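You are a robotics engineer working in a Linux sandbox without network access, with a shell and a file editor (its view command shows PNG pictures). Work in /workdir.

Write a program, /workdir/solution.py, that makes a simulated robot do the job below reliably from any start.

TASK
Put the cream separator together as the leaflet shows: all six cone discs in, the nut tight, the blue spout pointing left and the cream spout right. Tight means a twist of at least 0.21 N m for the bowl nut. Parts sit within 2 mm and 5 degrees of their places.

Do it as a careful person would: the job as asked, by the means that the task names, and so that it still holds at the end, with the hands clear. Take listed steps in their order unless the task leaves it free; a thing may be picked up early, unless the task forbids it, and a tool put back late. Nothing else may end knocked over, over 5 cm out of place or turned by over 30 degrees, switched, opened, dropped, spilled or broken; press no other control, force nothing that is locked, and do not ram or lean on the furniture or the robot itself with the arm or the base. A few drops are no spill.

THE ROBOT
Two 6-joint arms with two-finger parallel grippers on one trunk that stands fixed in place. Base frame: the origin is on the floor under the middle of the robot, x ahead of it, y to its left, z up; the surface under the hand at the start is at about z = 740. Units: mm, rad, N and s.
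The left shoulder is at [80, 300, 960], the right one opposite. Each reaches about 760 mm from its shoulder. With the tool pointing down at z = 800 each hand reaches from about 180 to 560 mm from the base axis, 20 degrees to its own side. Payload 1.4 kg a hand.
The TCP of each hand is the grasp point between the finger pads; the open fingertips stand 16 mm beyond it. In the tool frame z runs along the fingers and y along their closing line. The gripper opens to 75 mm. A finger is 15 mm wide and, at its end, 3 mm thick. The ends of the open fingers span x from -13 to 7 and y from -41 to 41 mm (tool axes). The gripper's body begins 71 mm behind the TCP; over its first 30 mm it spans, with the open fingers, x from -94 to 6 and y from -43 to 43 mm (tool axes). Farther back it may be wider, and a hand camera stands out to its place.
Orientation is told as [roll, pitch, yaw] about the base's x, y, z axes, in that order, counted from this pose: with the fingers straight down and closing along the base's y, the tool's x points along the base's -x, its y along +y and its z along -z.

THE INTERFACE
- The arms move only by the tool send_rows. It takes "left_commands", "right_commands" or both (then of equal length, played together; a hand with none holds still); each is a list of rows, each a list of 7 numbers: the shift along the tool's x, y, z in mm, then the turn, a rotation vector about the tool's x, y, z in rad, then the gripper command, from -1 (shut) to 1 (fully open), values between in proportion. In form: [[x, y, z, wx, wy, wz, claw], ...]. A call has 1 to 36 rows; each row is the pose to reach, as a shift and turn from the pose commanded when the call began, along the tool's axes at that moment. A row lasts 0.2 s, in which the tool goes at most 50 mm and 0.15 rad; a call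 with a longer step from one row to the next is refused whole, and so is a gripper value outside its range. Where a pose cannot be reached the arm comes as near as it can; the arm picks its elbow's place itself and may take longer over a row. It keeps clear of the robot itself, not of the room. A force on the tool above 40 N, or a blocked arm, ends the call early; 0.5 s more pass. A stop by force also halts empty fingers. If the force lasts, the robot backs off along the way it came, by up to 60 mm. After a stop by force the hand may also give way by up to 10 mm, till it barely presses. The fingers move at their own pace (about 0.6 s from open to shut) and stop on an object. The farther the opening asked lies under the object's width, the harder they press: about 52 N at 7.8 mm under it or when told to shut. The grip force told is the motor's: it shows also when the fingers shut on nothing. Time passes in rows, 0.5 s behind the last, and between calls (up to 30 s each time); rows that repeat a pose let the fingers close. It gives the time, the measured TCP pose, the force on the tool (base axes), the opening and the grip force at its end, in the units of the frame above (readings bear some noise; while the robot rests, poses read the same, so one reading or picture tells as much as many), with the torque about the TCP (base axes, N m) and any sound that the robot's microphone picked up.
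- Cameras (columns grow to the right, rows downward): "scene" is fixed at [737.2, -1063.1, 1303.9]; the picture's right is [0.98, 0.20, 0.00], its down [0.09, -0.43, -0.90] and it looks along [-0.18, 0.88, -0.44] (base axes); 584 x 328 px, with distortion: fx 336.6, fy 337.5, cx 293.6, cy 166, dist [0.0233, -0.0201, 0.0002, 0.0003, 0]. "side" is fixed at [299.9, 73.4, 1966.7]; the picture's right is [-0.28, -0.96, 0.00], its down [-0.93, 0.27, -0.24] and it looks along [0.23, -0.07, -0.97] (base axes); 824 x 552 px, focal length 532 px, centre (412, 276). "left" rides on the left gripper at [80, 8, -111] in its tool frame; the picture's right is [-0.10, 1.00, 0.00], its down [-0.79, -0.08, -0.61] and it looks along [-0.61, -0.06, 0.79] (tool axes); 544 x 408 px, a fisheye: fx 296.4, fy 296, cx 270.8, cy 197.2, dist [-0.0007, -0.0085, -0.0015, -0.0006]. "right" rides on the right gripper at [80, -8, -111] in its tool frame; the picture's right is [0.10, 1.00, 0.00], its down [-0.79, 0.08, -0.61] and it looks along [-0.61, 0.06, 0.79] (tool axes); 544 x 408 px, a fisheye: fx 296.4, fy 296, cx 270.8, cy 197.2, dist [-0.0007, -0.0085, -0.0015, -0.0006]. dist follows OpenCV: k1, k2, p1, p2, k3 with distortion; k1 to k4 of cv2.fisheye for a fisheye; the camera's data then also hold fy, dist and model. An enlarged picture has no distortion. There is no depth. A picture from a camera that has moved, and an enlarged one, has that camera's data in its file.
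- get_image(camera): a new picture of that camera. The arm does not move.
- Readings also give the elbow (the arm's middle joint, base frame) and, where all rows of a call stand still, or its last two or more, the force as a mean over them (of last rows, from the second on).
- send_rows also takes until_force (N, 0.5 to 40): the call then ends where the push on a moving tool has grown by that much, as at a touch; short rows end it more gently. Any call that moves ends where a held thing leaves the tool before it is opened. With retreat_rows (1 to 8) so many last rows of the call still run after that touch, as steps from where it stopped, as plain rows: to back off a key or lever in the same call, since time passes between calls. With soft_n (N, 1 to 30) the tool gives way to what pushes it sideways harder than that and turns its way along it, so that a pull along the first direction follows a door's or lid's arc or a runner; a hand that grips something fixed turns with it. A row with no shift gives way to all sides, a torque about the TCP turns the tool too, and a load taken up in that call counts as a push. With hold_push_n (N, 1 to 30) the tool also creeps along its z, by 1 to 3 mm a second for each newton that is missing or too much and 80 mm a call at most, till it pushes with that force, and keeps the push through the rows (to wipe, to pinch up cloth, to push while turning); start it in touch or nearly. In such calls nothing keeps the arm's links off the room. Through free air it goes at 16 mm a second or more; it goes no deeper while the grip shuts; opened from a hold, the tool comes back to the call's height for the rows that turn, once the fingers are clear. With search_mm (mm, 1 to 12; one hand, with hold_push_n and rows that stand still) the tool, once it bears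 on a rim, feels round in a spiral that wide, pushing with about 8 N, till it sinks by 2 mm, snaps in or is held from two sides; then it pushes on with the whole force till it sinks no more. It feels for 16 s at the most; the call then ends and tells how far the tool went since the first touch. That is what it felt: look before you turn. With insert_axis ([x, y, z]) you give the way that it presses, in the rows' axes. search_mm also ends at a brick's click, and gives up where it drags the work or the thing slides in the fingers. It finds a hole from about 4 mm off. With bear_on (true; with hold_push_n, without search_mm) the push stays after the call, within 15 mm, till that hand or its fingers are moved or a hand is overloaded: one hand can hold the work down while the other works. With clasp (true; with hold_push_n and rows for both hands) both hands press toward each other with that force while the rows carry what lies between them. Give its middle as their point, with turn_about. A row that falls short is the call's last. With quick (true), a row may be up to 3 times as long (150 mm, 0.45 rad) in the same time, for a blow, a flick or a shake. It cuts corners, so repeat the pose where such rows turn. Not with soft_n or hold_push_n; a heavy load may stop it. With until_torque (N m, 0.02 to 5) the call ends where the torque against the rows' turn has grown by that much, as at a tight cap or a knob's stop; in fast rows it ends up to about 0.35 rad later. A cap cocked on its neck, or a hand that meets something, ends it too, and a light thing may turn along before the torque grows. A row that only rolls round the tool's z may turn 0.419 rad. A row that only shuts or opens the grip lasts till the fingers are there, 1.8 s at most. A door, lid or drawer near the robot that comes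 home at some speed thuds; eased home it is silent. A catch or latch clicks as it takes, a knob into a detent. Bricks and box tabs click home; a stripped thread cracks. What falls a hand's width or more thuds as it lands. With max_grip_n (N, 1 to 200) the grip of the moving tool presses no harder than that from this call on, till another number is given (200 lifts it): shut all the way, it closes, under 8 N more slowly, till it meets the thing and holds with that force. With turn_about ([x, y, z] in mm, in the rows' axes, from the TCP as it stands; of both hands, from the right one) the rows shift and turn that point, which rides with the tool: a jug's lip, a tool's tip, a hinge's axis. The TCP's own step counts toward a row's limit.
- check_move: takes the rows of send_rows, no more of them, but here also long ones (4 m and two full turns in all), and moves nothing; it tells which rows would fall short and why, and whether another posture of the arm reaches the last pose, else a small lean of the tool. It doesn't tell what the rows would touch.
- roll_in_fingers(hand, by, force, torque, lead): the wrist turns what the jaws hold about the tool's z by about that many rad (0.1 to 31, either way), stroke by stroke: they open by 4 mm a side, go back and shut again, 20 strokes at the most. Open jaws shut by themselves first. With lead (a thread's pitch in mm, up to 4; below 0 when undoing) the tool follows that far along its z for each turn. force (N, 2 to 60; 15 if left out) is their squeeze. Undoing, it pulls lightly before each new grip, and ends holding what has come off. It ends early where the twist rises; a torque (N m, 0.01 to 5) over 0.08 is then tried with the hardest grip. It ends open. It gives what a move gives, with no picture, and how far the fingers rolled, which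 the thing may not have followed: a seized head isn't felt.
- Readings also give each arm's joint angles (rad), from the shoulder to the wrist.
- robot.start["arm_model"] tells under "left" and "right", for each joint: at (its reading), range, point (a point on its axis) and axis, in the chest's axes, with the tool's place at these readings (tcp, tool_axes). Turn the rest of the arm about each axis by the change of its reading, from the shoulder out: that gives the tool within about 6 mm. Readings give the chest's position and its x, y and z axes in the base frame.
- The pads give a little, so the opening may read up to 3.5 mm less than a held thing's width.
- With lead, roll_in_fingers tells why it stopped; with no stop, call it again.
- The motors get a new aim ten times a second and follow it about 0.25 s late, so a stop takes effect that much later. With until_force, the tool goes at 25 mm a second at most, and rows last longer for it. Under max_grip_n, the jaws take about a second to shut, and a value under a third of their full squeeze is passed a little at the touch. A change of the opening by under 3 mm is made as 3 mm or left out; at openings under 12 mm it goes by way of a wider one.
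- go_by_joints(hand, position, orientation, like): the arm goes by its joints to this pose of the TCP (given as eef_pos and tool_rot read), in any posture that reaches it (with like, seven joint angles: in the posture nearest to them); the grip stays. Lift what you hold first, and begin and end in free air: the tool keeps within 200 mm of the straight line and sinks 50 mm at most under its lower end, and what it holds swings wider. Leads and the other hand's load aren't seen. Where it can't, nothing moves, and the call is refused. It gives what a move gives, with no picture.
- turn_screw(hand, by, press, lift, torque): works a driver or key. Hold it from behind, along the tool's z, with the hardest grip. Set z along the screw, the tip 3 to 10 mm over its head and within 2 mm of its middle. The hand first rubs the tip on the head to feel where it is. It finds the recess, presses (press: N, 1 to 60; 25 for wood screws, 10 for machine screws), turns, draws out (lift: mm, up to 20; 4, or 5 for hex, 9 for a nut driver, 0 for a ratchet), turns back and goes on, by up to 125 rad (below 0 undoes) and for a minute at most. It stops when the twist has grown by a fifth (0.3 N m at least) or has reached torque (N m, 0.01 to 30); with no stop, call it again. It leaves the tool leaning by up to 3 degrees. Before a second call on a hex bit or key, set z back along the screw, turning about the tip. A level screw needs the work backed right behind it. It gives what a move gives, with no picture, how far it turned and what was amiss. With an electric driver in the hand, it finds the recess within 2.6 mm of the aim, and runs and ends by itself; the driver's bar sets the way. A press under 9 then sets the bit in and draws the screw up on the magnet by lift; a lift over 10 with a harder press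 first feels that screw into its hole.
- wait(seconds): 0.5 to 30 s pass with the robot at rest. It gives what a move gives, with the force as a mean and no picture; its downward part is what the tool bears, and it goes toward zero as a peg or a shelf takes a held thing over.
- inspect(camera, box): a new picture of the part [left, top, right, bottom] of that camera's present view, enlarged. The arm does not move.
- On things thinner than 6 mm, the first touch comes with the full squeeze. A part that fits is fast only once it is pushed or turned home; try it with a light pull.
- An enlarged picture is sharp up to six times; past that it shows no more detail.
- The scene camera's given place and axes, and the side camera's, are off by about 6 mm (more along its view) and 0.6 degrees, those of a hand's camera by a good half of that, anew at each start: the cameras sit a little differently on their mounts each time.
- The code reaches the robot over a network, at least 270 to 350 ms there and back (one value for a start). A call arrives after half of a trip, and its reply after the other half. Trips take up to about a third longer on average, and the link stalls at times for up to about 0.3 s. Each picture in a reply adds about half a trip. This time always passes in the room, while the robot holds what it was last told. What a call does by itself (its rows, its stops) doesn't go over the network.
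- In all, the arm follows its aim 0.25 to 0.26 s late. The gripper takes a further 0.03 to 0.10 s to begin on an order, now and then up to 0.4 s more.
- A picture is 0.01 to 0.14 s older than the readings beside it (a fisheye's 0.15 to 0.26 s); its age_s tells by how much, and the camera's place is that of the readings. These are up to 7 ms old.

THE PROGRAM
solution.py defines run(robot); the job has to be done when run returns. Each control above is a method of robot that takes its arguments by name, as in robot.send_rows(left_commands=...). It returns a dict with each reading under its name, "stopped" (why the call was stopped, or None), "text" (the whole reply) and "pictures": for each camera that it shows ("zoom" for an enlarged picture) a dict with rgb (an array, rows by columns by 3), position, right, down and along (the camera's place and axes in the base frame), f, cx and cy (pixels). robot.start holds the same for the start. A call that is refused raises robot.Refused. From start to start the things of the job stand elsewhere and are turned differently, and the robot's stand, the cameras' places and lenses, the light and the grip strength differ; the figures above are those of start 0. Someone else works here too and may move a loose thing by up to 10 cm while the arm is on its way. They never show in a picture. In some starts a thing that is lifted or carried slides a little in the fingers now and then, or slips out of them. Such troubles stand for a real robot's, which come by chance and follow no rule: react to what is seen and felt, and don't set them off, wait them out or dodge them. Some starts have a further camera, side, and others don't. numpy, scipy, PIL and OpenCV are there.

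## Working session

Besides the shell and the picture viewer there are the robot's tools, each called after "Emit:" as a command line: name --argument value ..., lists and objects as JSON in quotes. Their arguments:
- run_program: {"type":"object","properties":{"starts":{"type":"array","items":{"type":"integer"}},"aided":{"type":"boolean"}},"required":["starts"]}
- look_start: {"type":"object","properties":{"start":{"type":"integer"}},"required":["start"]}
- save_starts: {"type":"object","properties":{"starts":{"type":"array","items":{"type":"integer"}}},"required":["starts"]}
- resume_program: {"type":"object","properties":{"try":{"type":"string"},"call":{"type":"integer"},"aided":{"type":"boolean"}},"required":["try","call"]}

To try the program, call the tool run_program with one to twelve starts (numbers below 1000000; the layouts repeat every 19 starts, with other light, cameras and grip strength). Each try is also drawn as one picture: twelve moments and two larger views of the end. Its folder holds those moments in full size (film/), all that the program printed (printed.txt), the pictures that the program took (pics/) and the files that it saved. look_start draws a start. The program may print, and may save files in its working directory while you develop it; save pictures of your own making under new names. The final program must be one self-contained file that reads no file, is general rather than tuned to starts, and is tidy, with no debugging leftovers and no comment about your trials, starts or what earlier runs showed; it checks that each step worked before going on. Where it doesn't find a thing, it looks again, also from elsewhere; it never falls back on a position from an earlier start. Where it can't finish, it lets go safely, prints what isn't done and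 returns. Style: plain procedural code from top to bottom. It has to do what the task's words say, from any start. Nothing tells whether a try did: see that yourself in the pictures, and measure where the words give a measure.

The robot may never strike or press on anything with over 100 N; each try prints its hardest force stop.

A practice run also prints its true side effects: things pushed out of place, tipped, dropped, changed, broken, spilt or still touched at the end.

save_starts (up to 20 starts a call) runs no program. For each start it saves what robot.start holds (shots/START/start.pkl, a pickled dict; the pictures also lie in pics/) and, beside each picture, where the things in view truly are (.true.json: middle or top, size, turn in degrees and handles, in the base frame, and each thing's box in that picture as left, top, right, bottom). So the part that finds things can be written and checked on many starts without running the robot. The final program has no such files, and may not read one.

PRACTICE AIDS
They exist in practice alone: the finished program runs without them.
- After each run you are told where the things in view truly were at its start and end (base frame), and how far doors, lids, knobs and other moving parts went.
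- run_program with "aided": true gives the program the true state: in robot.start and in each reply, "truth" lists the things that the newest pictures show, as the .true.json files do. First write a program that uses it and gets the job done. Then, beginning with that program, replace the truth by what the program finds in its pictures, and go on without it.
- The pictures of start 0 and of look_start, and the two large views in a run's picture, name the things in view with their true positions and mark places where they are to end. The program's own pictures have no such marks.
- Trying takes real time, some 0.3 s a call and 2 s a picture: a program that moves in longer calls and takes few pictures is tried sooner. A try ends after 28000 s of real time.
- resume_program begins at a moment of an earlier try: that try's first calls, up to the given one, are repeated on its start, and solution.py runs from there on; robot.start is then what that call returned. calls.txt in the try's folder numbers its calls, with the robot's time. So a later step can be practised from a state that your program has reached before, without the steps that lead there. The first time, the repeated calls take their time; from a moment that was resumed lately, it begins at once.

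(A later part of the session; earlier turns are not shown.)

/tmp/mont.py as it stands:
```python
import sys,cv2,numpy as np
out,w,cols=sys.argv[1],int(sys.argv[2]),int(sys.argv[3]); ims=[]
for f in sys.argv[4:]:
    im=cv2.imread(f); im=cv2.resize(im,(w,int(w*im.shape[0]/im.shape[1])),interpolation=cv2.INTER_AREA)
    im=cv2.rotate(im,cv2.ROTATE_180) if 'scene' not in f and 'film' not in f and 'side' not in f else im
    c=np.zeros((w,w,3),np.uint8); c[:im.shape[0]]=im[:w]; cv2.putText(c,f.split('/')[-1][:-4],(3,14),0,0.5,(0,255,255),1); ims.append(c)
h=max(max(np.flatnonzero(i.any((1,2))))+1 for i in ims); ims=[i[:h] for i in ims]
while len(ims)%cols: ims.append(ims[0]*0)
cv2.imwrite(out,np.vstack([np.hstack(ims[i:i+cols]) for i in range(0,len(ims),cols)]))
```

Emit:
run_program --starts '[206,197,205,207]' --aided true

```text
start 206: the program ran to its end; ended at 342 s after 128 calls; force stops 0; side effects: none; picture: runs/069_start206/film.png
truly, at the start (base frame, mm): sealing ring middle [460.0, 315.0, 762.0], turned -90.0 degrees; cone disc middle [460.0, 227.0, 769.0], turned -90.0 degrees; cone disc middle [459.0, 139.0, 769.0], turned -90.0 degrees; cone disc middle [458.0, 51.0, 769.0], turned -90.0 degrees; cone disc middle [550.0, 315.0, 769.0], turned -90.0 degrees; cone disc middle [550.0, 227.0, 769.0], turned -90.0 degrees; cone disc middle [549.0, 139.0, 769.0], turned -90.0 degrees; necked disc middle [548.0, 51.0, 778.0], turned -90.0 degrees; bowl hood middle [504.0, -50.0, 773.0], turned -74.0 degrees; milk spout middle [703.0, 119.0, 770.0], turned -74.0 degrees; cream spout middle [499.0, -261.0, 761.0], turned -88.0 degrees; float chamber middle [687.0, -230.0, 768.0], turned 79.0 degrees; float middle [523.0, -422.0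, 752.0], turned 68.0 degrees; milk can middle [713.0, -546.0, 783.0], turned 29.0 degrees; bowl nut middle [418.0, -70.0, 746.0], turned -66.0 degrees; peg board middle [504.0, 183.0, 760.0], turned -90.0 degrees
truly, at the end (base frame, mm): sealing ring middle [460.0, 315.0, 762.0], turned -90.0 degrees; cone disc middle [460.0, 227.0, 769.0], turned -90.0 degrees; cone disc middle [645.0, -100.0, 867.0], turned -130.0 degrees; cone disc middle [645.0, -100.0, 863.0], turned -108.0 degrees; cone disc middle [550.0, 315.0, 769.0], turned -90.0 degrees; cone disc middle [550.0, 227.0, 769.0], turned -90.0 degrees; cone disc middle [549.0, 139.0, 769.0], turned -90.0 degrees; necked disc middle [548.0, 51.0, 778.0], turned -90.0 degrees; bowl hood middle [504.0, -50.0, 773.0], turned -74.0 degrees; milk spout middle [703.0, 119.0, 770.0], turned -74.0 degrees; cream spout middle [499.0, -261.0, 761.0], turned -88.0 degrees; float chamber middle [687.0, -230.0, 768.0], turned 79.0 degrees; float middle [523.0, -422.0, 752.0], turned 68.0 degrees; milk can middle [713.0, -546.0, 783.0], turned 29.0 degrees; bowl nut middle [418.0, -70.0, 746.0], turned -66.0 degrees; peg board middle [504.0, 183.0, 760.0], turned -90.0 degrees
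truly, parts that move: separator crank turns from 0 (shut) to 360 (open) degrees: -0 at the start, -0 to -0 on the way, -0 at the end
disc 1 True
disc 2 True

start 197: the program ran to its end; ended at 360 s after 129 calls; force stops 0; side effects: none; picture: runs/069_start197/film.png
truly, at the start (base frame, mm): sealing ring middle [450.0, 340.0, 762.0], turned -92.0 degrees; cone disc middle [448.0, 252.0, 769.0], turned -92.0 degrees; cone disc middle [445.0, 164.0, 769.0], turned -92.0 degrees; cone disc middle [442.0, 76.0, 769.0], turned -92.0 degrees; cone disc middle [540.0, 337.0, 769.0], turned -92.0 degrees; cone disc middle [538.0, 249.0, 769.0], turned -92.0 degrees; cone disc middle [535.0, 161.0, 769.0], turned -92.0 degrees; necked disc middle [532.0, 73.0, 778.0], turned -92.0 degrees; bowl hood middle [491.0, -71.0, 773.0], turned 93.0 degrees; milk spout middle [719.0, 139.0, 770.0], turned -21.0 degrees; cream spout middle [490.0, -244.0, 761.0], turned -77.0 degrees; float chamber middle [713.0, -163.0, 768.0], turned 143.0 degrees; float middle [457.0, -412.0, 752.0], turned -147.0 degrees; milk can middle [730.0, -448.0, 783.0], turned 102.0 degrees; bowl nut middle [421.0, -34.0, 746.0], turned -98.0 degrees; peg board middle [491.0, 206.0, 760.0], turned -92.0 degrees
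truly, at the end (base frame, mm): sealing ring middle [450.0, 340.0, 762.0], turned -92.0 degrees; cone disc middle [448.0, 252.0, 769.0], turned -92.0 degrees; cone disc middle [645.0, -50.0, 867.0], turned -75.0 degrees; cone disc middle [645.0, -50.0, 863.0], turned -76.0 degrees; cone disc middle [540.0, 337.0, 769.0], turned -92.0 degrees; cone disc middle [538.0, 249.0, 769.0], turned -92.0 degrees; cone disc middle [535.0, 161.0, 769.0], turned -92.0 degrees; necked disc middle [532.0, 73.0, 778.0], turned -92.0 degrees; bowl hood middle [491.0, -71.0, 773.0], turned 93.0 degrees; milk spout middle [719.0, 139.0, 770.0], turned -21.0 degrees; cream spout middle [495.0, -244.0, 761.0], turned -76.0 degrees; float chamber middle [713.0, -163.0, 768.0], turned 143.0 degrees; float middle [457.0, -412.0, 752.0], turned -147.0 degrees; milk can middle [730.0, -448.0, 783.0], turned 102.0 degrees; bowl nut middle [421.0, -34.0, 746.0], turned -98.0 degrees; peg board middle [491.0, 206.0, 760.0], turned -92.0 degrees
truly, parts that move: separator crank turns from 0 (shut) to 360 (open) degrees: -0 at the start, -0 to -0 on the way, -0 at the end
disc 1 True
disc 2 True

start 205: the program ran to its end; ended at 346 s after 124 calls; force stops 0; side effects: none; picture: runs/069_start205/film.png
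truly, at the start (base frame, mm): sealing ring middle [471.0, 361.0, 762.0], turned -93.0 degrees; cone disc middle [466.0, 273.0, 769.0], turned -93.0 degrees; cone disc middle [462.0, 186.0, 769.0], turned -93.0 degrees; cone disc middle [458.0, 98.0, 769.0], turned -93.0 degrees; cone disc middle [561.0, 357.0, 769.0], turned -93.0 degrees; cone disc middle [556.0, 269.0, 769.0], turned -93.0 degrees; cone disc middle [552.0, 181.0, 769.0], turned -93.0 degrees; necked disc middle [548.0, 93.0, 778.0], turned -93.0 degrees; bowl hood middle [467.0, -4.0, 773.0], turned -101.0 degrees; milk spout middle [704.0, 206.0, 770.0], turned -108.0 degrees; cream spout middle [500.0, -237.0, 761.0], turned -90.0 degrees; float chamber middle [706.0, -194.0, 768.0], turned 79.0 degrees; float middle [478.0, -410.0, 752.0], turned -14.0 degrees; milk can middle [744.0, -400.0, 783.0], turned 98.0 degrees; bowl nut middle [529.0, -99.0, 746.0], turned -150.0 degrees; peg board middle [509.0, 227.0, 760.0], turned -93.0 degrees
truly, at the end (base frame, mm): sealing ring middle [471.0, 361.0, 762.0], turned -93.0 degrees; cone disc middle [466.0, 273.0, 769.0], turned -93.0 degrees; cone disc middle [644.0, -50.0, 867.0], turned -63.0 degrees; cone disc middle [645.0, -50.0, 863.0], turned -77.0 degrees; cone disc middle [561.0, 357.0, 769.0], turned -93.0 degrees; cone disc middle [556.0, 269.0, 769.0], turned -93.0 degrees; cone disc middle [552.0, 181.0, 769.0], turned -93.0 degrees; necked disc middle [548.0, 93.0, 778.0], turned -93.0 degrees; bowl hood middle [468.0, -1.0, 773.0], turned -100.0 degrees; milk spout middle [704.0, 206.0, 770.0], turned -108.0 degrees; cream spout middle [502.0, -240.0, 761.0], turned -93.0 degrees; float chamber middle [706.0, -194.0,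 768.0], turned 79.0 degrees; float middle [478.0, -410.0, 752.0], turned -14.0 degrees; milk can middle [744.0, -400.0, 783.0], turned 98.0 degrees; bowl nut middle [529.0, -99.0, 746.0], turned -150.0 degrees; peg board middle [509.0, 227.0, 760.0], turned -93.0 degrees
truly, parts that move: separator crank turns from 0 (shut) to 360 (open) degrees: -0 at the start, -0 to -0 on the way, -0 at the end
disc 1 True
disc 2 True

start 207: the program ran to its end; ended at 352 s after 127 calls; force stops 0; side effects: none; picture: runs/069_start207/film.png
truly, at the start (base frame, mm): sealing ring middle [429.0, 230.0, 762.0], turned -91.0 degrees; cone disc middle [427.0, 142.0, 769.0], turned -91.0 degrees; cone disc middle [425.0, 54.0, 769.0], turned -91.0 degrees; cone disc middle [423.0, -34.0, 769.0], turned -91.0 degrees; cone disc middle [519.0, 228.0, 769.0], turned -91.0 degrees; cone disc middle [517.0, 140.0, 769.0], turned -91.0 degrees; cone disc middle [515.0, 52.0, 769.0], turned -91.0 degrees; necked disc middle [513.0, -36.0, 778.0], turned -91.0 degrees; bowl hood middle [461.0, -180.0, 773.0], turned 29.0 degrees; milk spout middle [656.0, 102.0, 770.0], turned 98.0 degrees; cream spout middle [484.0, -338.0, 761.0], turned -159.0 degrees; float chamber middle [728.0, -409.0, 768.0], turned 84.0 degrees; float middle [411.0, -522.0, 752.0], turned -177.0 degrees; milk can middle [583.0, -658.0, 783.0], turned 157.0 degrees; bowl nut middle [367.0, -161.0, 746.0], turned -71.0 degrees; peg board middle [471.0, 97.0, 760.0], turned -91.0 degrees
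truly, at the end (base frame, mm): sealing ring middle [429.0, 230.0, 762.0], turned -91.0 degrees; cone disc middle [595.0, -200.0, 867.0], turned -132.0 degrees; cone disc middle [425.0, 54.0, 769.0], turned -91.0 degrees; cone disc middle [595.0, -200.0, 863.0], turned -109.0 degrees; cone disc middle [519.0, 228.0, 769.0], turned -91.0 degrees; cone disc middle [517.0, 140.0, 769.0], turned -91.0 degrees; cone disc middle [515.0, 52.0, 769.0], turned -91.0 degrees; necked disc middle [513.0, -36.0, 778.0], turned -91.0 degrees; bowl hood middle [461.0, -180.0, 773.0], turned 29.0 degrees; milk spout middle [656.0, 102.0, 770.0], turned 98.0 degrees; cream spout middle [484.0, -338.0, 761.0], turned -159.0 degrees; float chamber middle [728.0, -409.0, 768.0], turned 84.0 degrees; float middle [411.0, -522.0, 752.0], turned -177.0 degrees; milk can middle [583.0, -658.0, 783.0], turned 157.0 degrees; bowl nut middle [367.0, -161.0, 746.0], turned -71.0 degrees; peg board middle [471.0, 97.0, 760.0], turned -91.0 degrees
truly, parts that move: separator crank turns from 0 (shut) to 360 (open) degrees: -0 at the start, -0 to -0 on the way, -0 at the end
disc 1 True
disc 2 True
```

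```bash
cd /workdir; for s in 197 205; do echo == $s; grep -n "INJECT\|lowered\|put_aside\|set_down\|PLAN\|find_again\|LETGO\|route\|gripped\|missing" runs/069_start$s/trace.txt | cut -c1-200; done; sed -n 60,95p src/09_room.py
```

```text
== 197
4:[16]   > find_missing (..,..,..,..)
6:[16] missing []
10:[16]     PLAN disc 1 right tilt 51 head 40 cost 1.3 spot None slack 153
15:[22]     gripped r tcp [437.   74.8 767.8] open 59.1 F [0.5 0.9 0.4]
31:[34]     INJECT disc 1 out
33:[38]     lowered False to 162 is 173.0 off [7.6 3.2] lean 1.3 r tcp [645.1 -48.4 922. ] open 59.1 F [-0.6  0.2  3.3]
34:[39]     > put_aside right disc 1
35:[39]       > set_down right disc 1 <[ 580. -160.  740.] y0>
36:[39]         route r [(568, -152, 958), (575, -164, 791)] gap 2 (ends 31 2) reach 8.3
37:[41]         LETGO disc 1 [ -55.7 -112.5   34.8] axis [-0.9  0.4]
40:[43]     PLAN disc 1 right tilt 38 head 9 cost 5.1 spot None slack 92
46:[51]     gripped r tcp [ 581.1 -162.4  755.7] open 58.1 F [-0.5 -0.9  1.6]
63:[64]     lowered True to 162 is 163.5 off [1.  0.9] lean 7.9 r tcp [635.9 -52.  919.1] open 58.0 F [-3.4 -0.4  0.5]
64:[65]     lowered True to 120 is 122.4 off [2.1 0.4] lean 6.2 r tcp [637.5 -52.2 878.2] open 58.0 F [-3.7 -1.4 -1.2]
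65:[66]     LETGO disc 1 [  2.1   0.2 124.6] axis [-5.4 -2.6]
77:[70]     PLAN disc 2 right tilt 51 head 60 cost 1.3 spot None slack 84
82:[77]     gripped r tcp [437.7 160.7 765.4] open 58.9 F [ 0.  -0.2  0.2]
102:[88]     INJECT disc 2 out
104:[92]     lowered False to 162 is 173.8 off [9.5 4.5] lean 2.0 r tcp [646.5 -47.2 921.2] open 58.2 F [1.4 0.4 2.9]
105:[93]     > put_aside right disc 2
106:[93]       > set_down right disc 2 <[ 580. -160.  740.] y0>
107:[95]         LETGO disc 2 [ -58.3 -110.1   22.6] axis [-0.9 -0.4]
110:[97]     PLAN disc 2 right tilt 38 head 10 cost 5.5 spot None slack 93
116:[107]     gripped r tcp [ 580.7 -157.5  755.3] open 58.2 F [-0.5 -1.2  1.5]
137:[122]     lowered True to 162 is 161.3 off [ 0.8 -0.3] lean 8.5 r tcp [635.7 -53.3 916.8] open 58.2 F [1.5 0.4 0.5]
138:[123]     lowered True to 124 is 128.6 off [2.2 0.8] lean 6.7 r tcp [637.8 -51.9 884.4] open 58.2 F [0.7 1.  1.2]
139:[124]     LETGO disc 2 [  2.2   0.5 129.6] axis [-5.8 -2.6]
== 205
4:[16]   > find_missing (..,..,..,..)
6:[16] missing []
10:[16]     PLAN disc 1 right tilt 51 head 20 cost 1.1 spot None slack 125
15:[22]     gripped r tcp [451.5  97.  768.5] open 59.3 F [ 0.3 -0.7  0.2]
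31:[33]     INJECT disc 1 out
33:[37]     lowered False to 162 is 173.0 off [7.7 3.5] lean 1.3 r tcp [645.8 -51.8 921.2] open 59.3 F [1.1 0.  2.8]
34:[38]     > put_aside right disc 1
35:[38]       > set_down right disc 1 <[ 460. -100.  740.] y0>
36:[40]         LETGO disc 1 [-184.5  -48.5    6.8] axis [-0.2 -0.2]
39:[42]     PLAN disc 1 right tilt 48 head -10 cost 1.9 spot None slack 212
45:[49]     gripped r tcp [455.9 -98.  753.1] open 58.0 F [0.1 0.4 3.4]
62:[62]     lowered True to 162 is 159.8 off [-2.5 -1. ] lean 0.5 r tcp [636.4 -55.8 915.7] open 58.0 F [3.  1.1 0.4]
63:[63]     lowered True to 120 is 122.0 off [-0.7 -0.3] lean 0.2 r tcp [638.2 -55.1 877.9] open 58.0 F [0.7 0.4 1.1]
64:[64]     LETGO disc 1 [ -1.8  -1.1 122.2] axis [0.6 0.1]
76:[68]     PLAN disc 2 right tilt 51 head 60 cost 1.0 spot None slack 71
81:[75]     gripped r tcp [458.  182.2 767.2] open 58.9 F [ 0.1 -1.  -0.3]
101:[86]     INJECT disc 2 out
103:[90]     lowered False to 162 is 172.5 off [9.6 4.9] lean 2.0 r tcp [649.3 -49.6 921.1] open 58.4 F [-8.  -3.   1.1]
104:[91]     > put_aside right disc 2
105:[91]       > set_down right disc 2 <[ 460. -100.  740.] y0>
106:[93]         LETGO disc 2 [-177.8  -43.4   17.7] axis [-2.2 -1.1]
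109:[95]     PLAN disc 2 right tilt 48 head 0 cost 2.9 spot None slack 222
115:[103]     gripped r tcp [464.9 -81.4 752.7] open 59.1 F [-0.3  0.1  2.2]
136:[117]     lowered True to 162 is 160.0 off [-1.3 -1.5] lean 0.3 r tcp [636.8 -56.9 915.9] open 59.1 F [3.4 1.8 0.5]
137:[118]     lowered True to 124 is 125.3 off [-0.1 -0.4] lean 0.2 r tcp [638.  -55.9 881.1] open 59.1 F [1.7 1.3 0.4]
138:[119]     LETGO disc 2 [  0.1  -0.9 125.4] axis [-0.  0.]
        places.update({other: seated(other) for other in ORDER[:ORDER.index(name)]})
    return world.fixtures + [solid for other, T in places.items() for solid in solids(kind_of(other), T)]


def gap(poses, balls, things, walls=True):
    """For each pose, how near the balls come to the things, and to the bench, the leaflet and the robot's body."""
    points = carry_points(poses, balls[:, :3]).astype(np.float32)
    least = np.full(points.shape[:-1], FAR, np.float32)
    if not points.size:
        return least.min(-1)
    if walls:
        base = part_pose('base')[:3, 3]
        leaflet = np.maximum(base[0] + 195 - points[..., 0], base[1] + 80 - points[..., 1])
        body = np.maximum(points[..., 0] - 110, points[..., 2] - 1010)
        least = np.min([least, points[..., 2] - TABLE, leaflet, body], 0)
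    low, high = points.reshape(-1, 3).min(0), points.reshape(-1, 3).max(0)
    for shape, T in things:
        middle = carry_points(T, [0, 0, HEIGHT[shape] / 2])
        if np.linalg.norm(middle - np.clip(middle, low, high)) < np.hypot(RADIUS[shape], HEIGHT[shape] / 2) + 60:
            x, y, z = np.moveaxis((points - T[:3, 3].astype(np.float32)) @ T[:3, :3].astype(np.float32), -1, 0)
            rows, columns = DISTANCE[shape].shape
            at = np.clip((z + FAR) / CELL, 0, rows - 1), np.minimum(np.sqrt(x * x + y * y) / CELL, columns - 1)
            least = np.minimum(least, DISTANCE[shape][at[0].astype(np.int32), at[1].astype(np.int32)])
    return (least - balls[:, 3]).min(-1)


def reach_margin(hand, tools):
    """How far within the arm's reach and its joints' ranges these poses lie, on a scale like that of the gaps."""
    joints, slack = joints_for(hand, tools)
    return np.minimum((slack - 4) / 2, 60 * (np.minimum(joints - JOINT_LOW, JOINT_HIGH - joints).min(-1) - 0.02))


def drawn_in(hand, T, least=0):
    """T, brought toward the shoulder by that much at least, and as far as the arm's reach demands."""
    way = (shoulder(hand) - T[:3, 3]) * [1, 1, 0]
    tries = shifted(T, np.arange(least, 300, 10)[:, None] * way / np.linalg.norm(way))
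```

View /workdir/runs/069_start197/film.png

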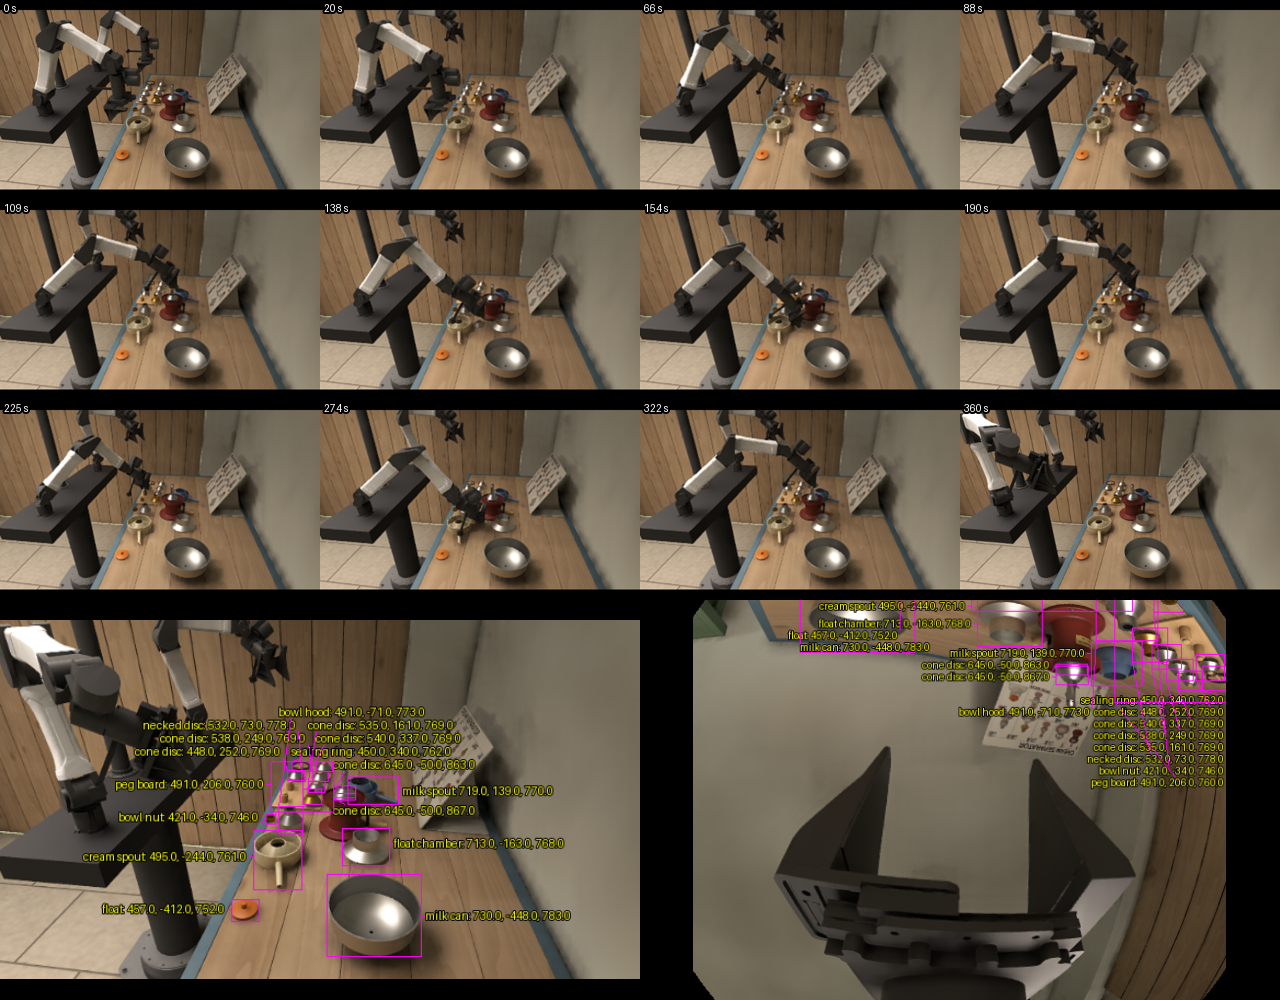

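```bash
cd /workdir; cat src/[0-9]*.py > solution.py; python -m py_compile solution.py; awk 'length>120' solution.py; cp solution.py tmp/final_070.py; wc -l solution.py; grep -n "open(\|np.load\|imread\|pickle\|truth" solution.py
```

```text
2349 solution.py
```

Emit:
run_program --starts '[211,215,217,218,220,221,225,229]'

```text
start 211: the program ran to its end; ended at 1703 s after 662 calls; force stops 0; side effects: none; picture: runs/070_start211/film.png
truly, at the start (base frame, mm): sealing ring middle [446.0, 349.0, 762.0], turned -93.0 degrees; cone disc middle [443.0, 261.0, 769.0], turned -93.0 degrees; cone disc middle [439.0, 173.0, 769.0], turned -93.0 degrees; cone disc middle [435.0, 85.0, 769.0], turned -93.0 degrees; cone disc middle [536.0, 345.0, 769.0], turned -93.0 degrees; cone disc middle [532.0, 257.0, 769.0], turned -93.0 degrees; cone disc middle [529.0, 169.0, 769.0], turned -93.0 degrees; necked disc middle [525.0, 81.0, 778.0], turned -93.0 degrees; bowl hood middle [751.0, -243.0, 773.0], turned 122.0 degrees; milk spout middle [670.0, 162.0, 770.0], turned -93.0 degrees; cream spout middle [448.0, -285.0, 761.0], turned -79.0 degrees; float chamber middle [621.0, -296.0, 768.0], turned -87.0 degrees; float middle [488.0, -573.0, 752.0], turned 53.0 degrees; milk can middle [680.0, -534.0, 783.0], turned 73.0 degrees; bowl nut middle [471.0, -50.0, 746.0], turned 95.0 degrees; peg board middle [486.0, 215.0, 760.0], turned -93.0 degrees
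truly, at the end (base frame, mm): sealing ring middle [596.0, -100.0, 850.0], turned -174.0 degrees; cone disc middle [595.0, -100.0, 871.0], turned -130.0 degrees; cone disc middle [595.0, -100.0, 867.0], turned -129.0 degrees; cone disc middle [595.0, -100.0, 863.0], turned -123.0 degrees; cone disc middle [595.0, -100.0, 883.0], turned -111.0 degrees; cone disc middle [595.0, -100.0, 875.0], turned -137.0 degrees; cone disc middle [595.0, -100.0, 879.0], turned -142.0 degrees; necked disc middle [595.0, -100.0, 896.0], turned -112.0 degrees; bowl hood middle [594.0, -100.0, 885.0], turned 151.0 degrees; milk spout middle [596.0, -64.0, 870.0], turned 90.0 degrees; cream spout middle [596.0, -138.0, 897.0], turned -89.0 degrees; float chamber middle [595.0, -101.0, 940.0], turned -68.0 degrees; float middle [595.0, -100.0, 950.0], turned 118.0 degrees; milk can middle [595.0, -101.0, 1003.0], turned 109.0 degrees; bowl nut middle [595.0, -100.0, 925.0], turned 172.0 degrees; peg board middle [485.0, 215.0, 760.0], turned -93.0 degrees
truly, parts that move: separator crank turns from 0 (shut) to 360 (open) degrees: -0 at the start, -0 to -0 on the way, -0 at the end
The separator is put together.

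start 215: the program ran to its end; ended at 1682 s after 664 calls; force stops 0; side effects: none; picture: runs/070_start215/film.png
truly, at the start (base frame, mm): sealing ring middle [458.0, 345.0, 762.0], turned -97.0 degrees; cone disc middle [447.0, 257.0, 769.0], turned -97.0 degrees; cone disc middle [437.0, 170.0, 769.0], turned -97.0 degrees; cone disc middle [427.0, 83.0, 769.0], turned -97.0 degrees; cone disc middle [547.0, 334.0, 769.0], turned -97.0 degrees; cone disc middle [537.0, 247.0, 769.0], turned -97.0 degrees; cone disc middle [526.0, 159.0, 769.0], turned -97.0 degrees; necked disc middle [516.0, 72.0, 778.0], turned -97.0 degrees; bowl hood middle [477.0, -69.0, 773.0], turned 94.0 degrees; milk spout middle [689.0, 189.0, 770.0], turned 93.0 degrees; cream spout middle [442.0, -340.0, 761.0], turned -99.0 degrees; float chamber middle [695.0, -235.0, 768.0], turned 6.0 degrees; float middle [486.0, -566.0, 752.0], turned 114.0 degrees; milk can middle [656.0, -449.0, 783.0], turned -93.0 degrees; bowl nut middle [365.0, -55.0, 746.0], turned 119.0 degrees; peg board middle [487.0, 208.0, 760.0], turned -97.0 degrees
truly, at the end (base frame, mm): sealing ring middle [596.0, -100.0, 850.0], turned -172.0 degrees; cone disc middle [595.0, -100.0, 871.0], turned -127.0 degrees; cone disc middle [595.0, -100.0, 867.0], turned -134.0 degrees; cone disc middle [595.0, -100.0, 863.0], turned -115.0 degrees; cone disc middle [594.0, -100.0, 883.0], turned -104.0 degrees; cone disc middle [595.0, -100.0, 879.0], turned -136.0 degrees; cone disc middle [595.0, -100.0, 875.0], turned -136.0 degrees; necked disc middle [594.0, -100.0, 896.0], turned -113.0 degrees; bowl hood middle [594.0, -100.0, 885.0], turned 94.0 degrees; milk spout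 middle [596.0, -62.0, 870.0], turned 90.0 degrees; cream spout middle [596.0, -136.0, 897.0], turned -89.0 degrees; float chamber middle [595.0, -99.0, 940.0], turned 3.0 degrees; float middle [595.0, -100.0, 950.0], turned 161.0 degrees; milk can middle [595.0, -99.0, 1003.0], turned -52.0 degrees; bowl nut middle [595.0, -100.0, 925.0], turned 168.0 degrees; peg board middle [487.0, 209.0, 760.0], turned -97.0 degrees
truly, parts that move: separator crank turns from 0 (shut) to 360 (open) degrees: -0 at the start, -0 to -0 on the way, -0 at the end
The separator is put together.

start 217: the program ran to its end; ended at 1752 s after 679 calls; force stops 0; side effects: none; picture: runs/070_start217/film.png
truly, at the start (base frame, mm): sealing ring middle [404.0, 320.0, 762.0], turned -89.0 degrees; cone disc middle [407.0, 232.0, 769.0], turned -89.0 degrees; cone disc middle [409.0, 144.0, 769.0], turned -89.0 degrees; cone disc middle [411.0, 56.0, 769.0], turned -89.0 degrees; cone disc middle [494.0, 322.0, 769.0], turned -89.0 degrees; cone disc middle [497.0, 234.0, 769.0], turned -89.0 degrees; cone disc middle [499.0, 146.0, 769.0], turned -89.0 degrees; necked disc middle [501.0, 58.0, 778.0], turned -89.0 degrees; bowl hood middle [612.0, 9.0, 773.0], turned -109.0 degrees; milk spout middle [642.0, 215.0, 770.0], turned 105.0 degrees; cream spout middle [517.0, -260.0, 761.0], turned -97.0 degrees; float chamber middle [794.0, -229.0, 768.0], turned -105.0 degrees; float middle [440.0, -553.0, 752.0], turned -94.0 degrees; milk can middle [700.0, -530.0, 783.0], turned -60.0 degrees; bowl nut middle [482.0, -33.0, 746.0], turned 37.0 degrees; peg board middle [453.0, 189.0, 760.0], turned -89.0 degrees
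truly, at the end (base frame, mm): sealing ring middle [595.0, -101.0, 850.0], turned -94.0 degrees; cone disc middle [595.0, -100.0, 863.0], turned -126.0 degrees; cone disc middle [595.0, -100.0, 871.0], turned -124.0 degrees; cone disc middle [595.0, -100.0, 867.0], turned -114.0 degrees; cone disc middle [595.0, -100.0, 875.0], turned -111.0 degrees; cone disc middle [595.0, -100.0, 878.0], turned -115.0 degrees; cone disc middle [595.0, -100.0, 882.0], turned -137.0 degrees; necked disc middle [595.0, -100.0, 895.0], turned -109.0 degrees; bowl hood middle [595.0, -101.0, 885.0], turned -87.0 degrees; milk spout middle [596.0, -63.0, 870.0], turned 89.0 degrees; cream spout middle [596.0, -137.0, 897.0], turned -88.0 degrees; float chamber middle [595.0, -100.0, 940.0], turned -107.0 degrees; float middle [595.0, -100.0, 950.0], turned -40.0 degrees; milk can middle [595.0, -100.0, 1003.0], turned -25.0 degrees; bowl nut middle [595.0, -100.0, 925.0], turned 112.0 degrees; peg board middle [453.0, 189.0, 760.0], turned -89.0 degrees
truly, parts that move: separator crank turns from 0 (shut) to 360 (open) degrees: -0 at the start, -0 to -0 on the way, -0 at the end
The cream spout has left the fingers.
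The separator is put together.

start 218: the program ran to its end; ended at 1747 s after 691 calls; force stops 0; side effects: none; picture: runs/070_start218/film.png
truly, at the start (base frame, mm): sealing ring middle [404.0, 325.0, 762.0], turned -92.0 degrees; cone disc middle [402.0, 238.0, 769.0], turned -92.0 degrees; cone disc middle [399.0, 150.0, 769.0], turned -92.0 degrees; cone disc middle [397.0, 62.0, 769.0], turned -92.0 degrees; cone disc middle [494.0, 323.0, 769.0], turned -92.0 degrees; cone disc middle [492.0, 235.0, 769.0], turned -92.0 degrees; cone disc middle [489.0, 147.0, 769.0], turned -92.0 degrees; necked disc middle [487.0, 59.0, 778.0], turned -92.0 degrees; bowl hood middle [598.0, 24.0, 773.0], turned -72.0 degrees; milk spout middle [646.0, 247.0, 770.0], turned 72.0 degrees; cream spout middle [481.0, -276.0, 761.0], turned 14.0 degrees; float chamber middle [772.0, -156.0, 768.0], turned -9.0 degrees; float middle [420.0, -548.0, 752.0], turned -175.0 degrees; milk can middle [616.0, -484.0, 783.0], turned -86.0 degrees; bowl nut middle [450.0, -63.0, 746.0], turned -160.0 degrees; peg board middle [445.0, 192.0, 760.0], turned -92.0 degrees
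truly, at the end (base frame, mm): sealing ring middle [596.0, -100.0, 850.0], turned -167.0 degrees; cone disc middle [595.0, -100.0, 871.0], turned -131.0 degrees; cone disc middle [595.0, -100.0, 867.0], turned -127.0 degrees; cone disc middle [595.0, -100.0, 863.0], turned -127.0 degrees; cone disc middle [595.0, -100.0, 883.0], turned -112.0 degrees; cone disc middle [595.0, -100.0, 875.0], turned -120.0 degrees; cone disc middle [595.0, -100.0, 879.0], turned -140.0 degrees; necked disc middle [595.0, -100.0, 896.0], turned -113.0 degrees; bowl hood middle [594.0, -100.0, 885.0], turned -55.0 degrees; milk spout middle [596.0, -63.0, 870.0], turned 89.0 degrees; cream spout middle [596.0, -136.0, 897.0], turned -91.0 degrees; float chamber middle [596.0, -99.0, 940.0], turned 0.0 degrees; float middle [595.0, -99.0, 950.0], turned -130.0 degrees; milk can middle [595.0, -99.0, 1003.0], turned -49.0 degrees; bowl nut middle [595.0, -100.0, 925.0], turned -93.0 degrees; peg board middle [445.0, 192.0, 760.0], turned -92.0 degrees
truly, parts that move: separator crank turns from 0 (shut) to 360 (open) degrees: -0 at the start, -0 to -0 on the way, -0 at the end
The chamber has left the fingers.
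The separator is put together.

start 220: the program ran to its end; ended at 1988 s after 859 calls; force stops 0; side effects: none; picture: runs/070_start220/film.png
truly, at the start (base frame, mm): sealing ring middle [428.0, 343.0, 762.0], turned -95.0 degrees; cone disc middle [421.0, 255.0, 769.0], turned -95.0 degrees; cone disc middle [413.0, 168.0, 769.0], turned -95.0 degrees; cone disc middle [406.0, 80.0, 769.0], turned -95.0 degrees; cone disc middle [518.0, 335.0, 769.0], turned -95.0 degrees; cone disc middle [510.0, 248.0, 769.0], turned -95.0 degrees; cone disc middle [503.0, 160.0, 769.0], turned -95.0 degrees; necked disc middle [496.0, 72.0, 778.0], turned -95.0 degrees; bowl hood middle [751.0, -44.0, 773.0], turned -176.0 degrees; milk spout middle [644.0, 142.0, 770.0], turned 95.0 degrees; cream spout middle [437.0, -280.0, 761.0], turned -89.0 degrees; float chamber middle [706.0, -243.0, 768.0], turned -47.0 degrees; float middle [486.0, -553.0, 752.0], turned -176.0 degrees; milk can middle [678.0, -501.0, 783.0], turned 140.0 degrees; bowl nut middle [425.0, -55.0, 746.0], turned -134.0 degrees; peg board middle [462.0, 208.0, 760.0], turned -95.0 degrees
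truly, at the end (base frame, mm): sealing ring middle [594.0, -100.0, 850.0], turned -173.0 degrees; cone disc middle [595.0, -100.0, 871.0], turned -132.0 degrees; cone disc middle [595.0, -100.0, 867.0], turned -136.0 degrees; cone disc middle [595.0, -100.0, 863.0], turned -125.0 degrees; cone disc middle [595.0, -100.0, 883.0], turned -100.0 degrees; cone disc middle [594.0, -100.0, 879.0], turned -143.0 degrees; cone disc middle [594.0, -100.0, 875.0], turned -143.0 degrees; necked disc middle [594.0, -100.0, 896.0], turned -114.0 degrees; bowl hood middle [595.0, -101.0, 885.0], turned 176.0 degrees; milk spout middle [595.0, -63.0, 870.0], turned 90.0 degrees; cream spout middle [597.0, -136.0, 897.0], turned -87.0 degrees; float chamber middle [595.0, -99.0, 940.0], turned -39.0 degrees; float middle [594.0, -100.0, 950.0], turned -134.0 degrees; milk can middle [595.0, -99.0, 1003.0], turned 178.0 degrees; peg board middle [462.0, 208.0, 760.0], turned -95.0 degrees
truly, parts that move: separator crank turns from 0 (shut) to 360 (open) degrees: -0 at the start, -0 to -0 on the way, -0 at the end
The separator is put together.

start 221: the program ran to its end; ended at 1758 s after 697 calls; force stops 0; side effects: none; picture: runs/070_start221/film.png
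truly, at the start (base frame, mm): sealing ring middle [445.0, 375.0, 762.0], turned -89.0 degrees; cone disc middle [448.0, 287.0, 769.0], turned -89.0 degrees; cone disc middle [450.0, 199.0, 769.0], turned -89.0 degrees; cone disc middle [452.0, 111.0, 769.0], turned -89.0 degrees; cone disc middle [535.0, 377.0, 769.0], turned -89.0 degrees; cone disc middle [537.0, 289.0, 769.0], turned -89.0 degrees; cone disc middle [540.0, 201.0, 769.0], turned -89.0 degrees; necked disc middle [542.0, 113.0, 778.0], turned -89.0 degrees; bowl hood middle [534.0, -31.0, 773.0], turned 47.0 degrees; milk spout middle [711.0, 224.0, 770.0], turned -100.0 degrees; cream spout middle [499.0, -287.0, 761.0], turned -92.0 degrees; float chamber middle [787.0, -141.0, 768.0], turned 139.0 degrees; float middle [522.0, -534.0, 752.0], turned 151.0 degrees; milk can middle [745.0, -393.0, 783.0], turned 37.0 degrees; bowl nut middle [448.0, -149.0, 746.0], turned 48.0 degrees; peg board middle [494.0, 244.0, 760.0], turned -89.0 degrees
truly, at the end (base frame, mm): sealing ring middle [645.0, -51.0, 850.0], turned -171.0 degrees; cone disc middle [645.0, -50.0, 863.0], turned -140.0 degrees; cone disc middle [645.0, -50.0, 867.0], turned -140.0 degrees; cone disc middle [645.0, -50.0, 871.0], turned -105.0 degrees; cone disc middle [645.0, -50.0, 882.0], turned -100.0 degrees; cone disc middle [645.0, -50.0, 878.0], turned -111.0 degrees; cone disc middle [645.0, -50.0, 875.0], turned -111.0 degrees; necked disc middle [645.0, -50.0, 895.0], turned -107.0 degrees; milk spout middle [646.0, -13.0, 870.0], turned 91.0 degrees; cream spout middle [646.0, -87.0, 897.0], turned -89.0 degrees; float chamber middle [645.0, -50.0, 940.0], turned 158.0 degrees; float middle [646.0, -50.0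, 950.0], turned -155.0 degrees; milk can middle [645.0, -50.0, 1003.0], turned 78.0 degrees; bowl nut middle [645.0, -50.0, 925.0], turned 129.0 degrees; peg board middle [494.0, 244.0, 760.0], turned -89.0 degrees
truly, parts that move: separator crank turns from 0 (shut) to 360 (open) degrees: -0 at the start, -0 to -0 on the way, -0 at the end
The nut has left the fingers.
The separator is put together.

start 225: the program ran to its end; ended at 1614 s after 638 calls; force stops 0; side effects: none; picture: runs/070_start225/film.png
truly, at the start (base frame, mm): sealing ring middle [460.0, 315.0, 762.0], turned -90.0 degrees; cone disc middle [460.0, 227.0, 769.0], turned -90.0 degrees; cone disc middle [459.0, 139.0, 769.0], turned -90.0 degrees; cone disc middle [458.0, 51.0, 769.0], turned -90.0 degrees; cone disc middle [550.0, 315.0, 769.0], turned -90.0 degrees; cone disc middle [550.0, 227.0, 769.0], turned -90.0 degrees; cone disc middle [549.0, 139.0, 769.0], turned -90.0 degrees; necked disc middle [548.0, 51.0, 778.0], turned -90.0 degrees; bowl hood middle [504.0, -50.0, 773.0], turned -74.0 degrees; milk spout middle [703.0, 119.0, 770.0], turned -74.0 degrees; cream spout middle [499.0, -261.0, 761.0], turned -88.0 degrees; float chamber middle [687.0, -230.0, 768.0], turned 79.0 degrees; float middle [523.0, -422.0, 752.0], turned 68.0 degrees; milk can middle [713.0, -546.0, 783.0], turned 29.0 degrees; bowl nut middle [418.0, -70.0, 746.0], turned -66.0 degrees; peg board middle [504.0, 183.0, 760.0], turned -90.0 degrees
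truly, at the end (base frame, mm): sealing ring middle [646.0, -100.0, 850.0], turned -167.0 degrees; cone disc middle [645.0, -100.0, 867.0], turned -112.0 degrees; cone disc middle [645.0, -100.0, 875.0], turned -106.0 degrees; cone disc middle [645.0, -100.0, 878.0], turned -116.0 degrees; cone disc middle [645.0, -100.0, 882.0], turned -90.0 degrees; necked disc middle [645.0, -100.0, 895.0], turned -106.0 degrees; bowl hood middle [645.0, -100.0, 885.0], turned -86.0 degrees; milk spout middle [646.0, -63.0, 870.0], turned 91.0 degrees; cream spout middle [647.0, -137.0, 897.0], turned -88.0 degrees; float chamber middle [645.0, -100.0, 940.0], turned 44.0 degrees; float middle [645.0, -100.0, 950.0], turned 106.0 degrees; milk can middle [645.0, -100.0, 1003.0], turned 68.0 degrees; bowl nut middle [645.0, -100.0, 925.0], turned 5.0 degrees; peg board middle [504.0, 183.0, 760.0], turned -90.0 degrees
truly, parts that move: separator crank turns from 0 (shut) to 360 (open) degrees: -0 at the start, -0 to -0 on the way, -0 at the end
The separator is put together.

start 229: the program ran to its end; ended at 1784 s after 695 calls; force stops 4, the hardest at 40 N; side effects: none; picture: runs/070_start229/film.png
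truly, at the start (base frame, mm): sealing ring middle [478.0, 301.0, 762.0], turned -96.0 degrees; cone disc middle [469.0, 213.0, 769.0], turned -96.0 degrees; cone disc middle [461.0, 125.0, 769.0], turned -96.0 degrees; cone disc middle [452.0, 38.0, 769.0], turned -96.0 degrees; cone disc middle [568.0, 292.0, 769.0], turned -96.0 degrees; cone disc middle [559.0, 204.0, 769.0], turned -96.0 degrees; cone disc middle [550.0, 117.0, 769.0], turned -96.0 degrees; necked disc middle [541.0, 29.0, 778.0], turned -96.0 degrees; bowl hood middle [502.0, -100.0, 773.0], turned -138.0 degrees; milk spout middle [705.0, 67.0, 770.0], turned 84.0 degrees; cream spout middle [554.0, -289.0, 761.0], turned -96.0 degrees; float chamber middle [805.0, -247.0, 768.0], turned 73.0 degrees; float middle [515.0, -559.0, 752.0], turned 7.0 degrees; milk can middle [701.0, -527.0, 783.0], turned 81.0 degrees; bowl nut middle [409.0, -176.0, 746.0], turned -9.0 degrees; peg board middle [510.0, 165.0, 760.0], turned -96.0 degrees
truly, at the end (base frame, mm): sealing ring middle [645.0, -150.0, 850.0], turned 175.0 degrees; cone disc middle [645.0, -150.0, 871.0], turned -134.0 degrees; cone disc middle [645.0, -150.0, 867.0], turned -144.0 degrees; cone disc middle [645.0, -150.0, 863.0], turned -123.0 degrees; cone disc middle [645.0, -150.0, 883.0], turned -115.0 degrees; cone disc middle [645.0, -150.0, 879.0], turned -115.0 degrees; cone disc middle [645.0, -150.0, 875.0], turned -145.0 degrees; necked disc middle [645.0, -150.0, 896.0], turned -115.0 degrees; bowl hood middle [645.0, -150.0, 885.0], turned -146.0 degrees; milk spout middle [645.0, -113.0, 870.0], turned 91.0 degrees; cream spout middle [646.0, -187.0, 897.0], turned -88.0 degrees; float chamber middle [645.0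, -150.0, 940.0], turned 111.0 degrees; float middle [645.0, -150.0, 950.0], turned 49.0 degrees; milk can middle [645.0, -150.0, 1003.0], turned 122.0 degrees; bowl nut middle [645.0, -150.0, 925.0], turned 69.0 degrees; peg board middle [510.0, 165.0, 760.0], turned -96.0 degrees
truly, parts that move: separator crank turns from 0 (shut) to 360 (open) degrees: -0 at the start, -0 to -0 on the way, -0 at the end
The separator is put together.
```

```bash
cd /workdir; cmp solution.py tmp/final_070.py && echo same; ls runs/070_start229 runs/070_start229/film; grep -n -i "stop\|force" runs/070_start229/calls.txt | head; cat runs/070_start229/printed.txt; python /tmp/mont.py tmp/ends070.png 640 4 $(for s in 211 215 217 218 220 221 225 229; do ls runs/070_start$s/film/* | tail -3 | head -1; done)
```

```text
same
runs/070_start229:
calls.txt
film
film.png
pics
printed.txt
solution.py

runs/070_start229/film:
00_0s.png
01_77s.png
02_119s.png
03_197s.png
04_277s.png
05_438s.png
06_612s.png
07_888s.png
08_1043s.png
09_1296s.png
10_1512s.png
11_1784s.png
The separator is put together.
```

```bash
cd /workdir; python /tmp/mont.py tmp/ends070.png 480 4 $(for s in 211 215 217 218 220 221 225 229; do ls runs/070_start$s/film/11_*; done); python - <<'EOF'
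import numpy as np
ends={211:((595,-100),(596,-64,90),(596,-138,-89),[(595,-101),(595,-100),(595,-101)]),
215:((595,-100),(596,-62,90),(596,-136,-89),[(595,-99),(595,-100),(595,-99)]),
217:((595,-100),(596,-63,89),(596,-137,-88),[(595,-100)]*3),
218:((595,-100),(596,-63,89),(596,-136,-91),[(596,-99),(595,-99),(595,-99)]),
220:((595,-100),(595,-63,90),(597,-136,-87),[(595,-99),(594,-100),(595,-99)]),
221:((645,-50),(646,-13,91),(646,-87,-89),[(645,-50),(646,-50),(645,-50)]),
225:((645,-100),(646,-63,91),(647,-137,-88),[(645,-100)]*3),
229:((645,-150),(645,-113,91),(646,-187,-88),[(645,-150)]*3)}
for s,(a,m,c,top) in ends.items():
    off=lambda p:np.hypot(p[0]-37*np.cos(np.radians(p[2]))-a[0],p[1]-37*np.sin(np.radians(p[2]))-a[1])
    print(s,'milk %.1f mm %d deg'%(off(m),m[2]-90),'cream %.1f mm %d deg'%(off(c),c[2]+90),'top %.1f mm'%max(np.hypot(x-a[0],y-a[1]) for x,y in top))
EOF
python -m py_compile solution.py && echo compiles
```

```text
211 milk 1.4 mm 0 deg cream 1.1 mm 1 deg top 1.0 mm
215 milk 1.4 mm 0 deg cream 1.1 mm 1 deg top 1.0 mm
217 milk 0.4 mm -1 deg cream 0.3 mm 2 deg top 0.0 mm
218 milk 0.4 mm -1 deg cream 1.9 mm -1 deg top 1.4 mm
220 milk 0.0 mm 0 deg cream 1.0 mm 3 deg top 1.0 mm
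221 milk 1.6 mm 1 deg cream 0.4 mm 1 deg top 1.0 mm
225 milk 1.6 mm 1 deg cream 0.7 mm 2 deg top 0.0 mm
229 milk 0.6 mm 1 deg cream 0.3 mm 2 deg top 0.0 mm
compiles
```

View /workdir/tmp/ends070.png

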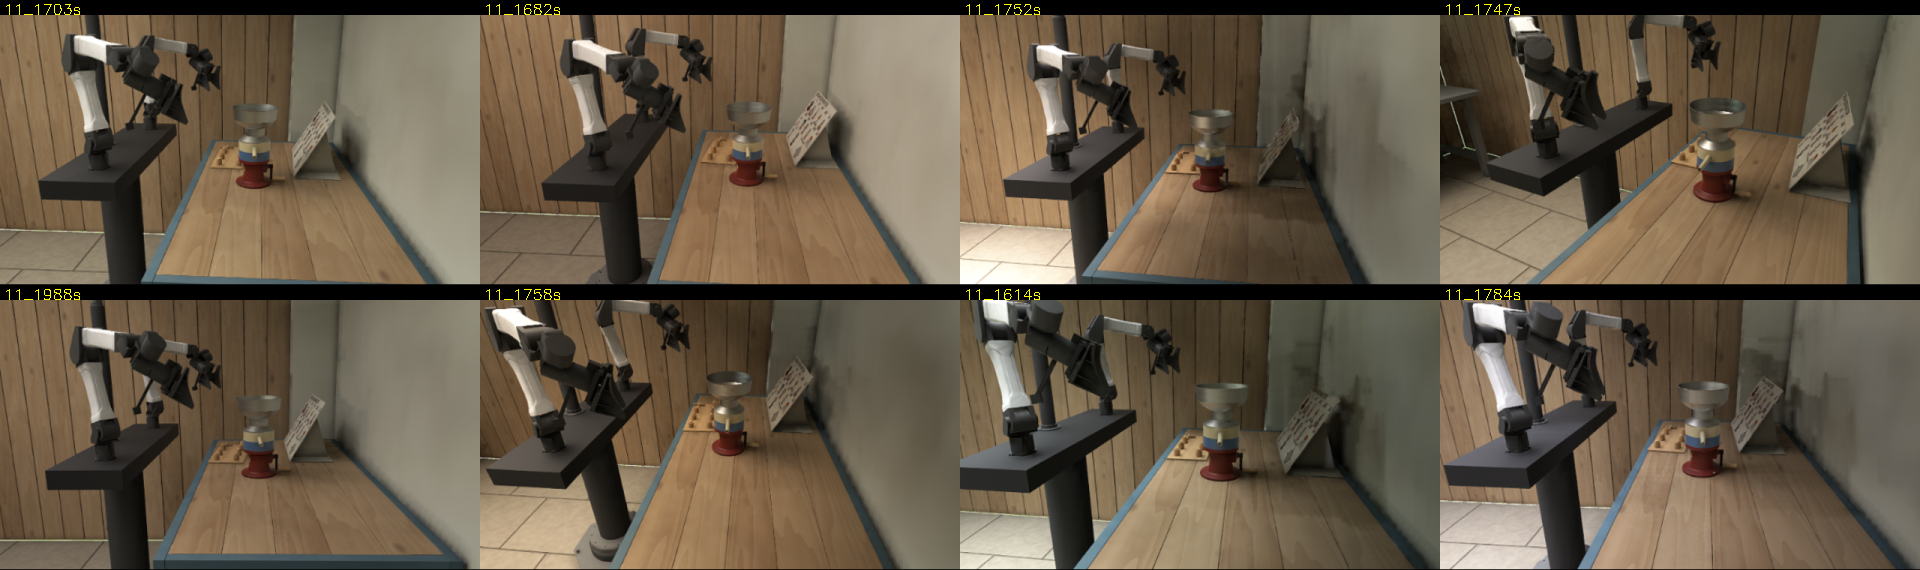

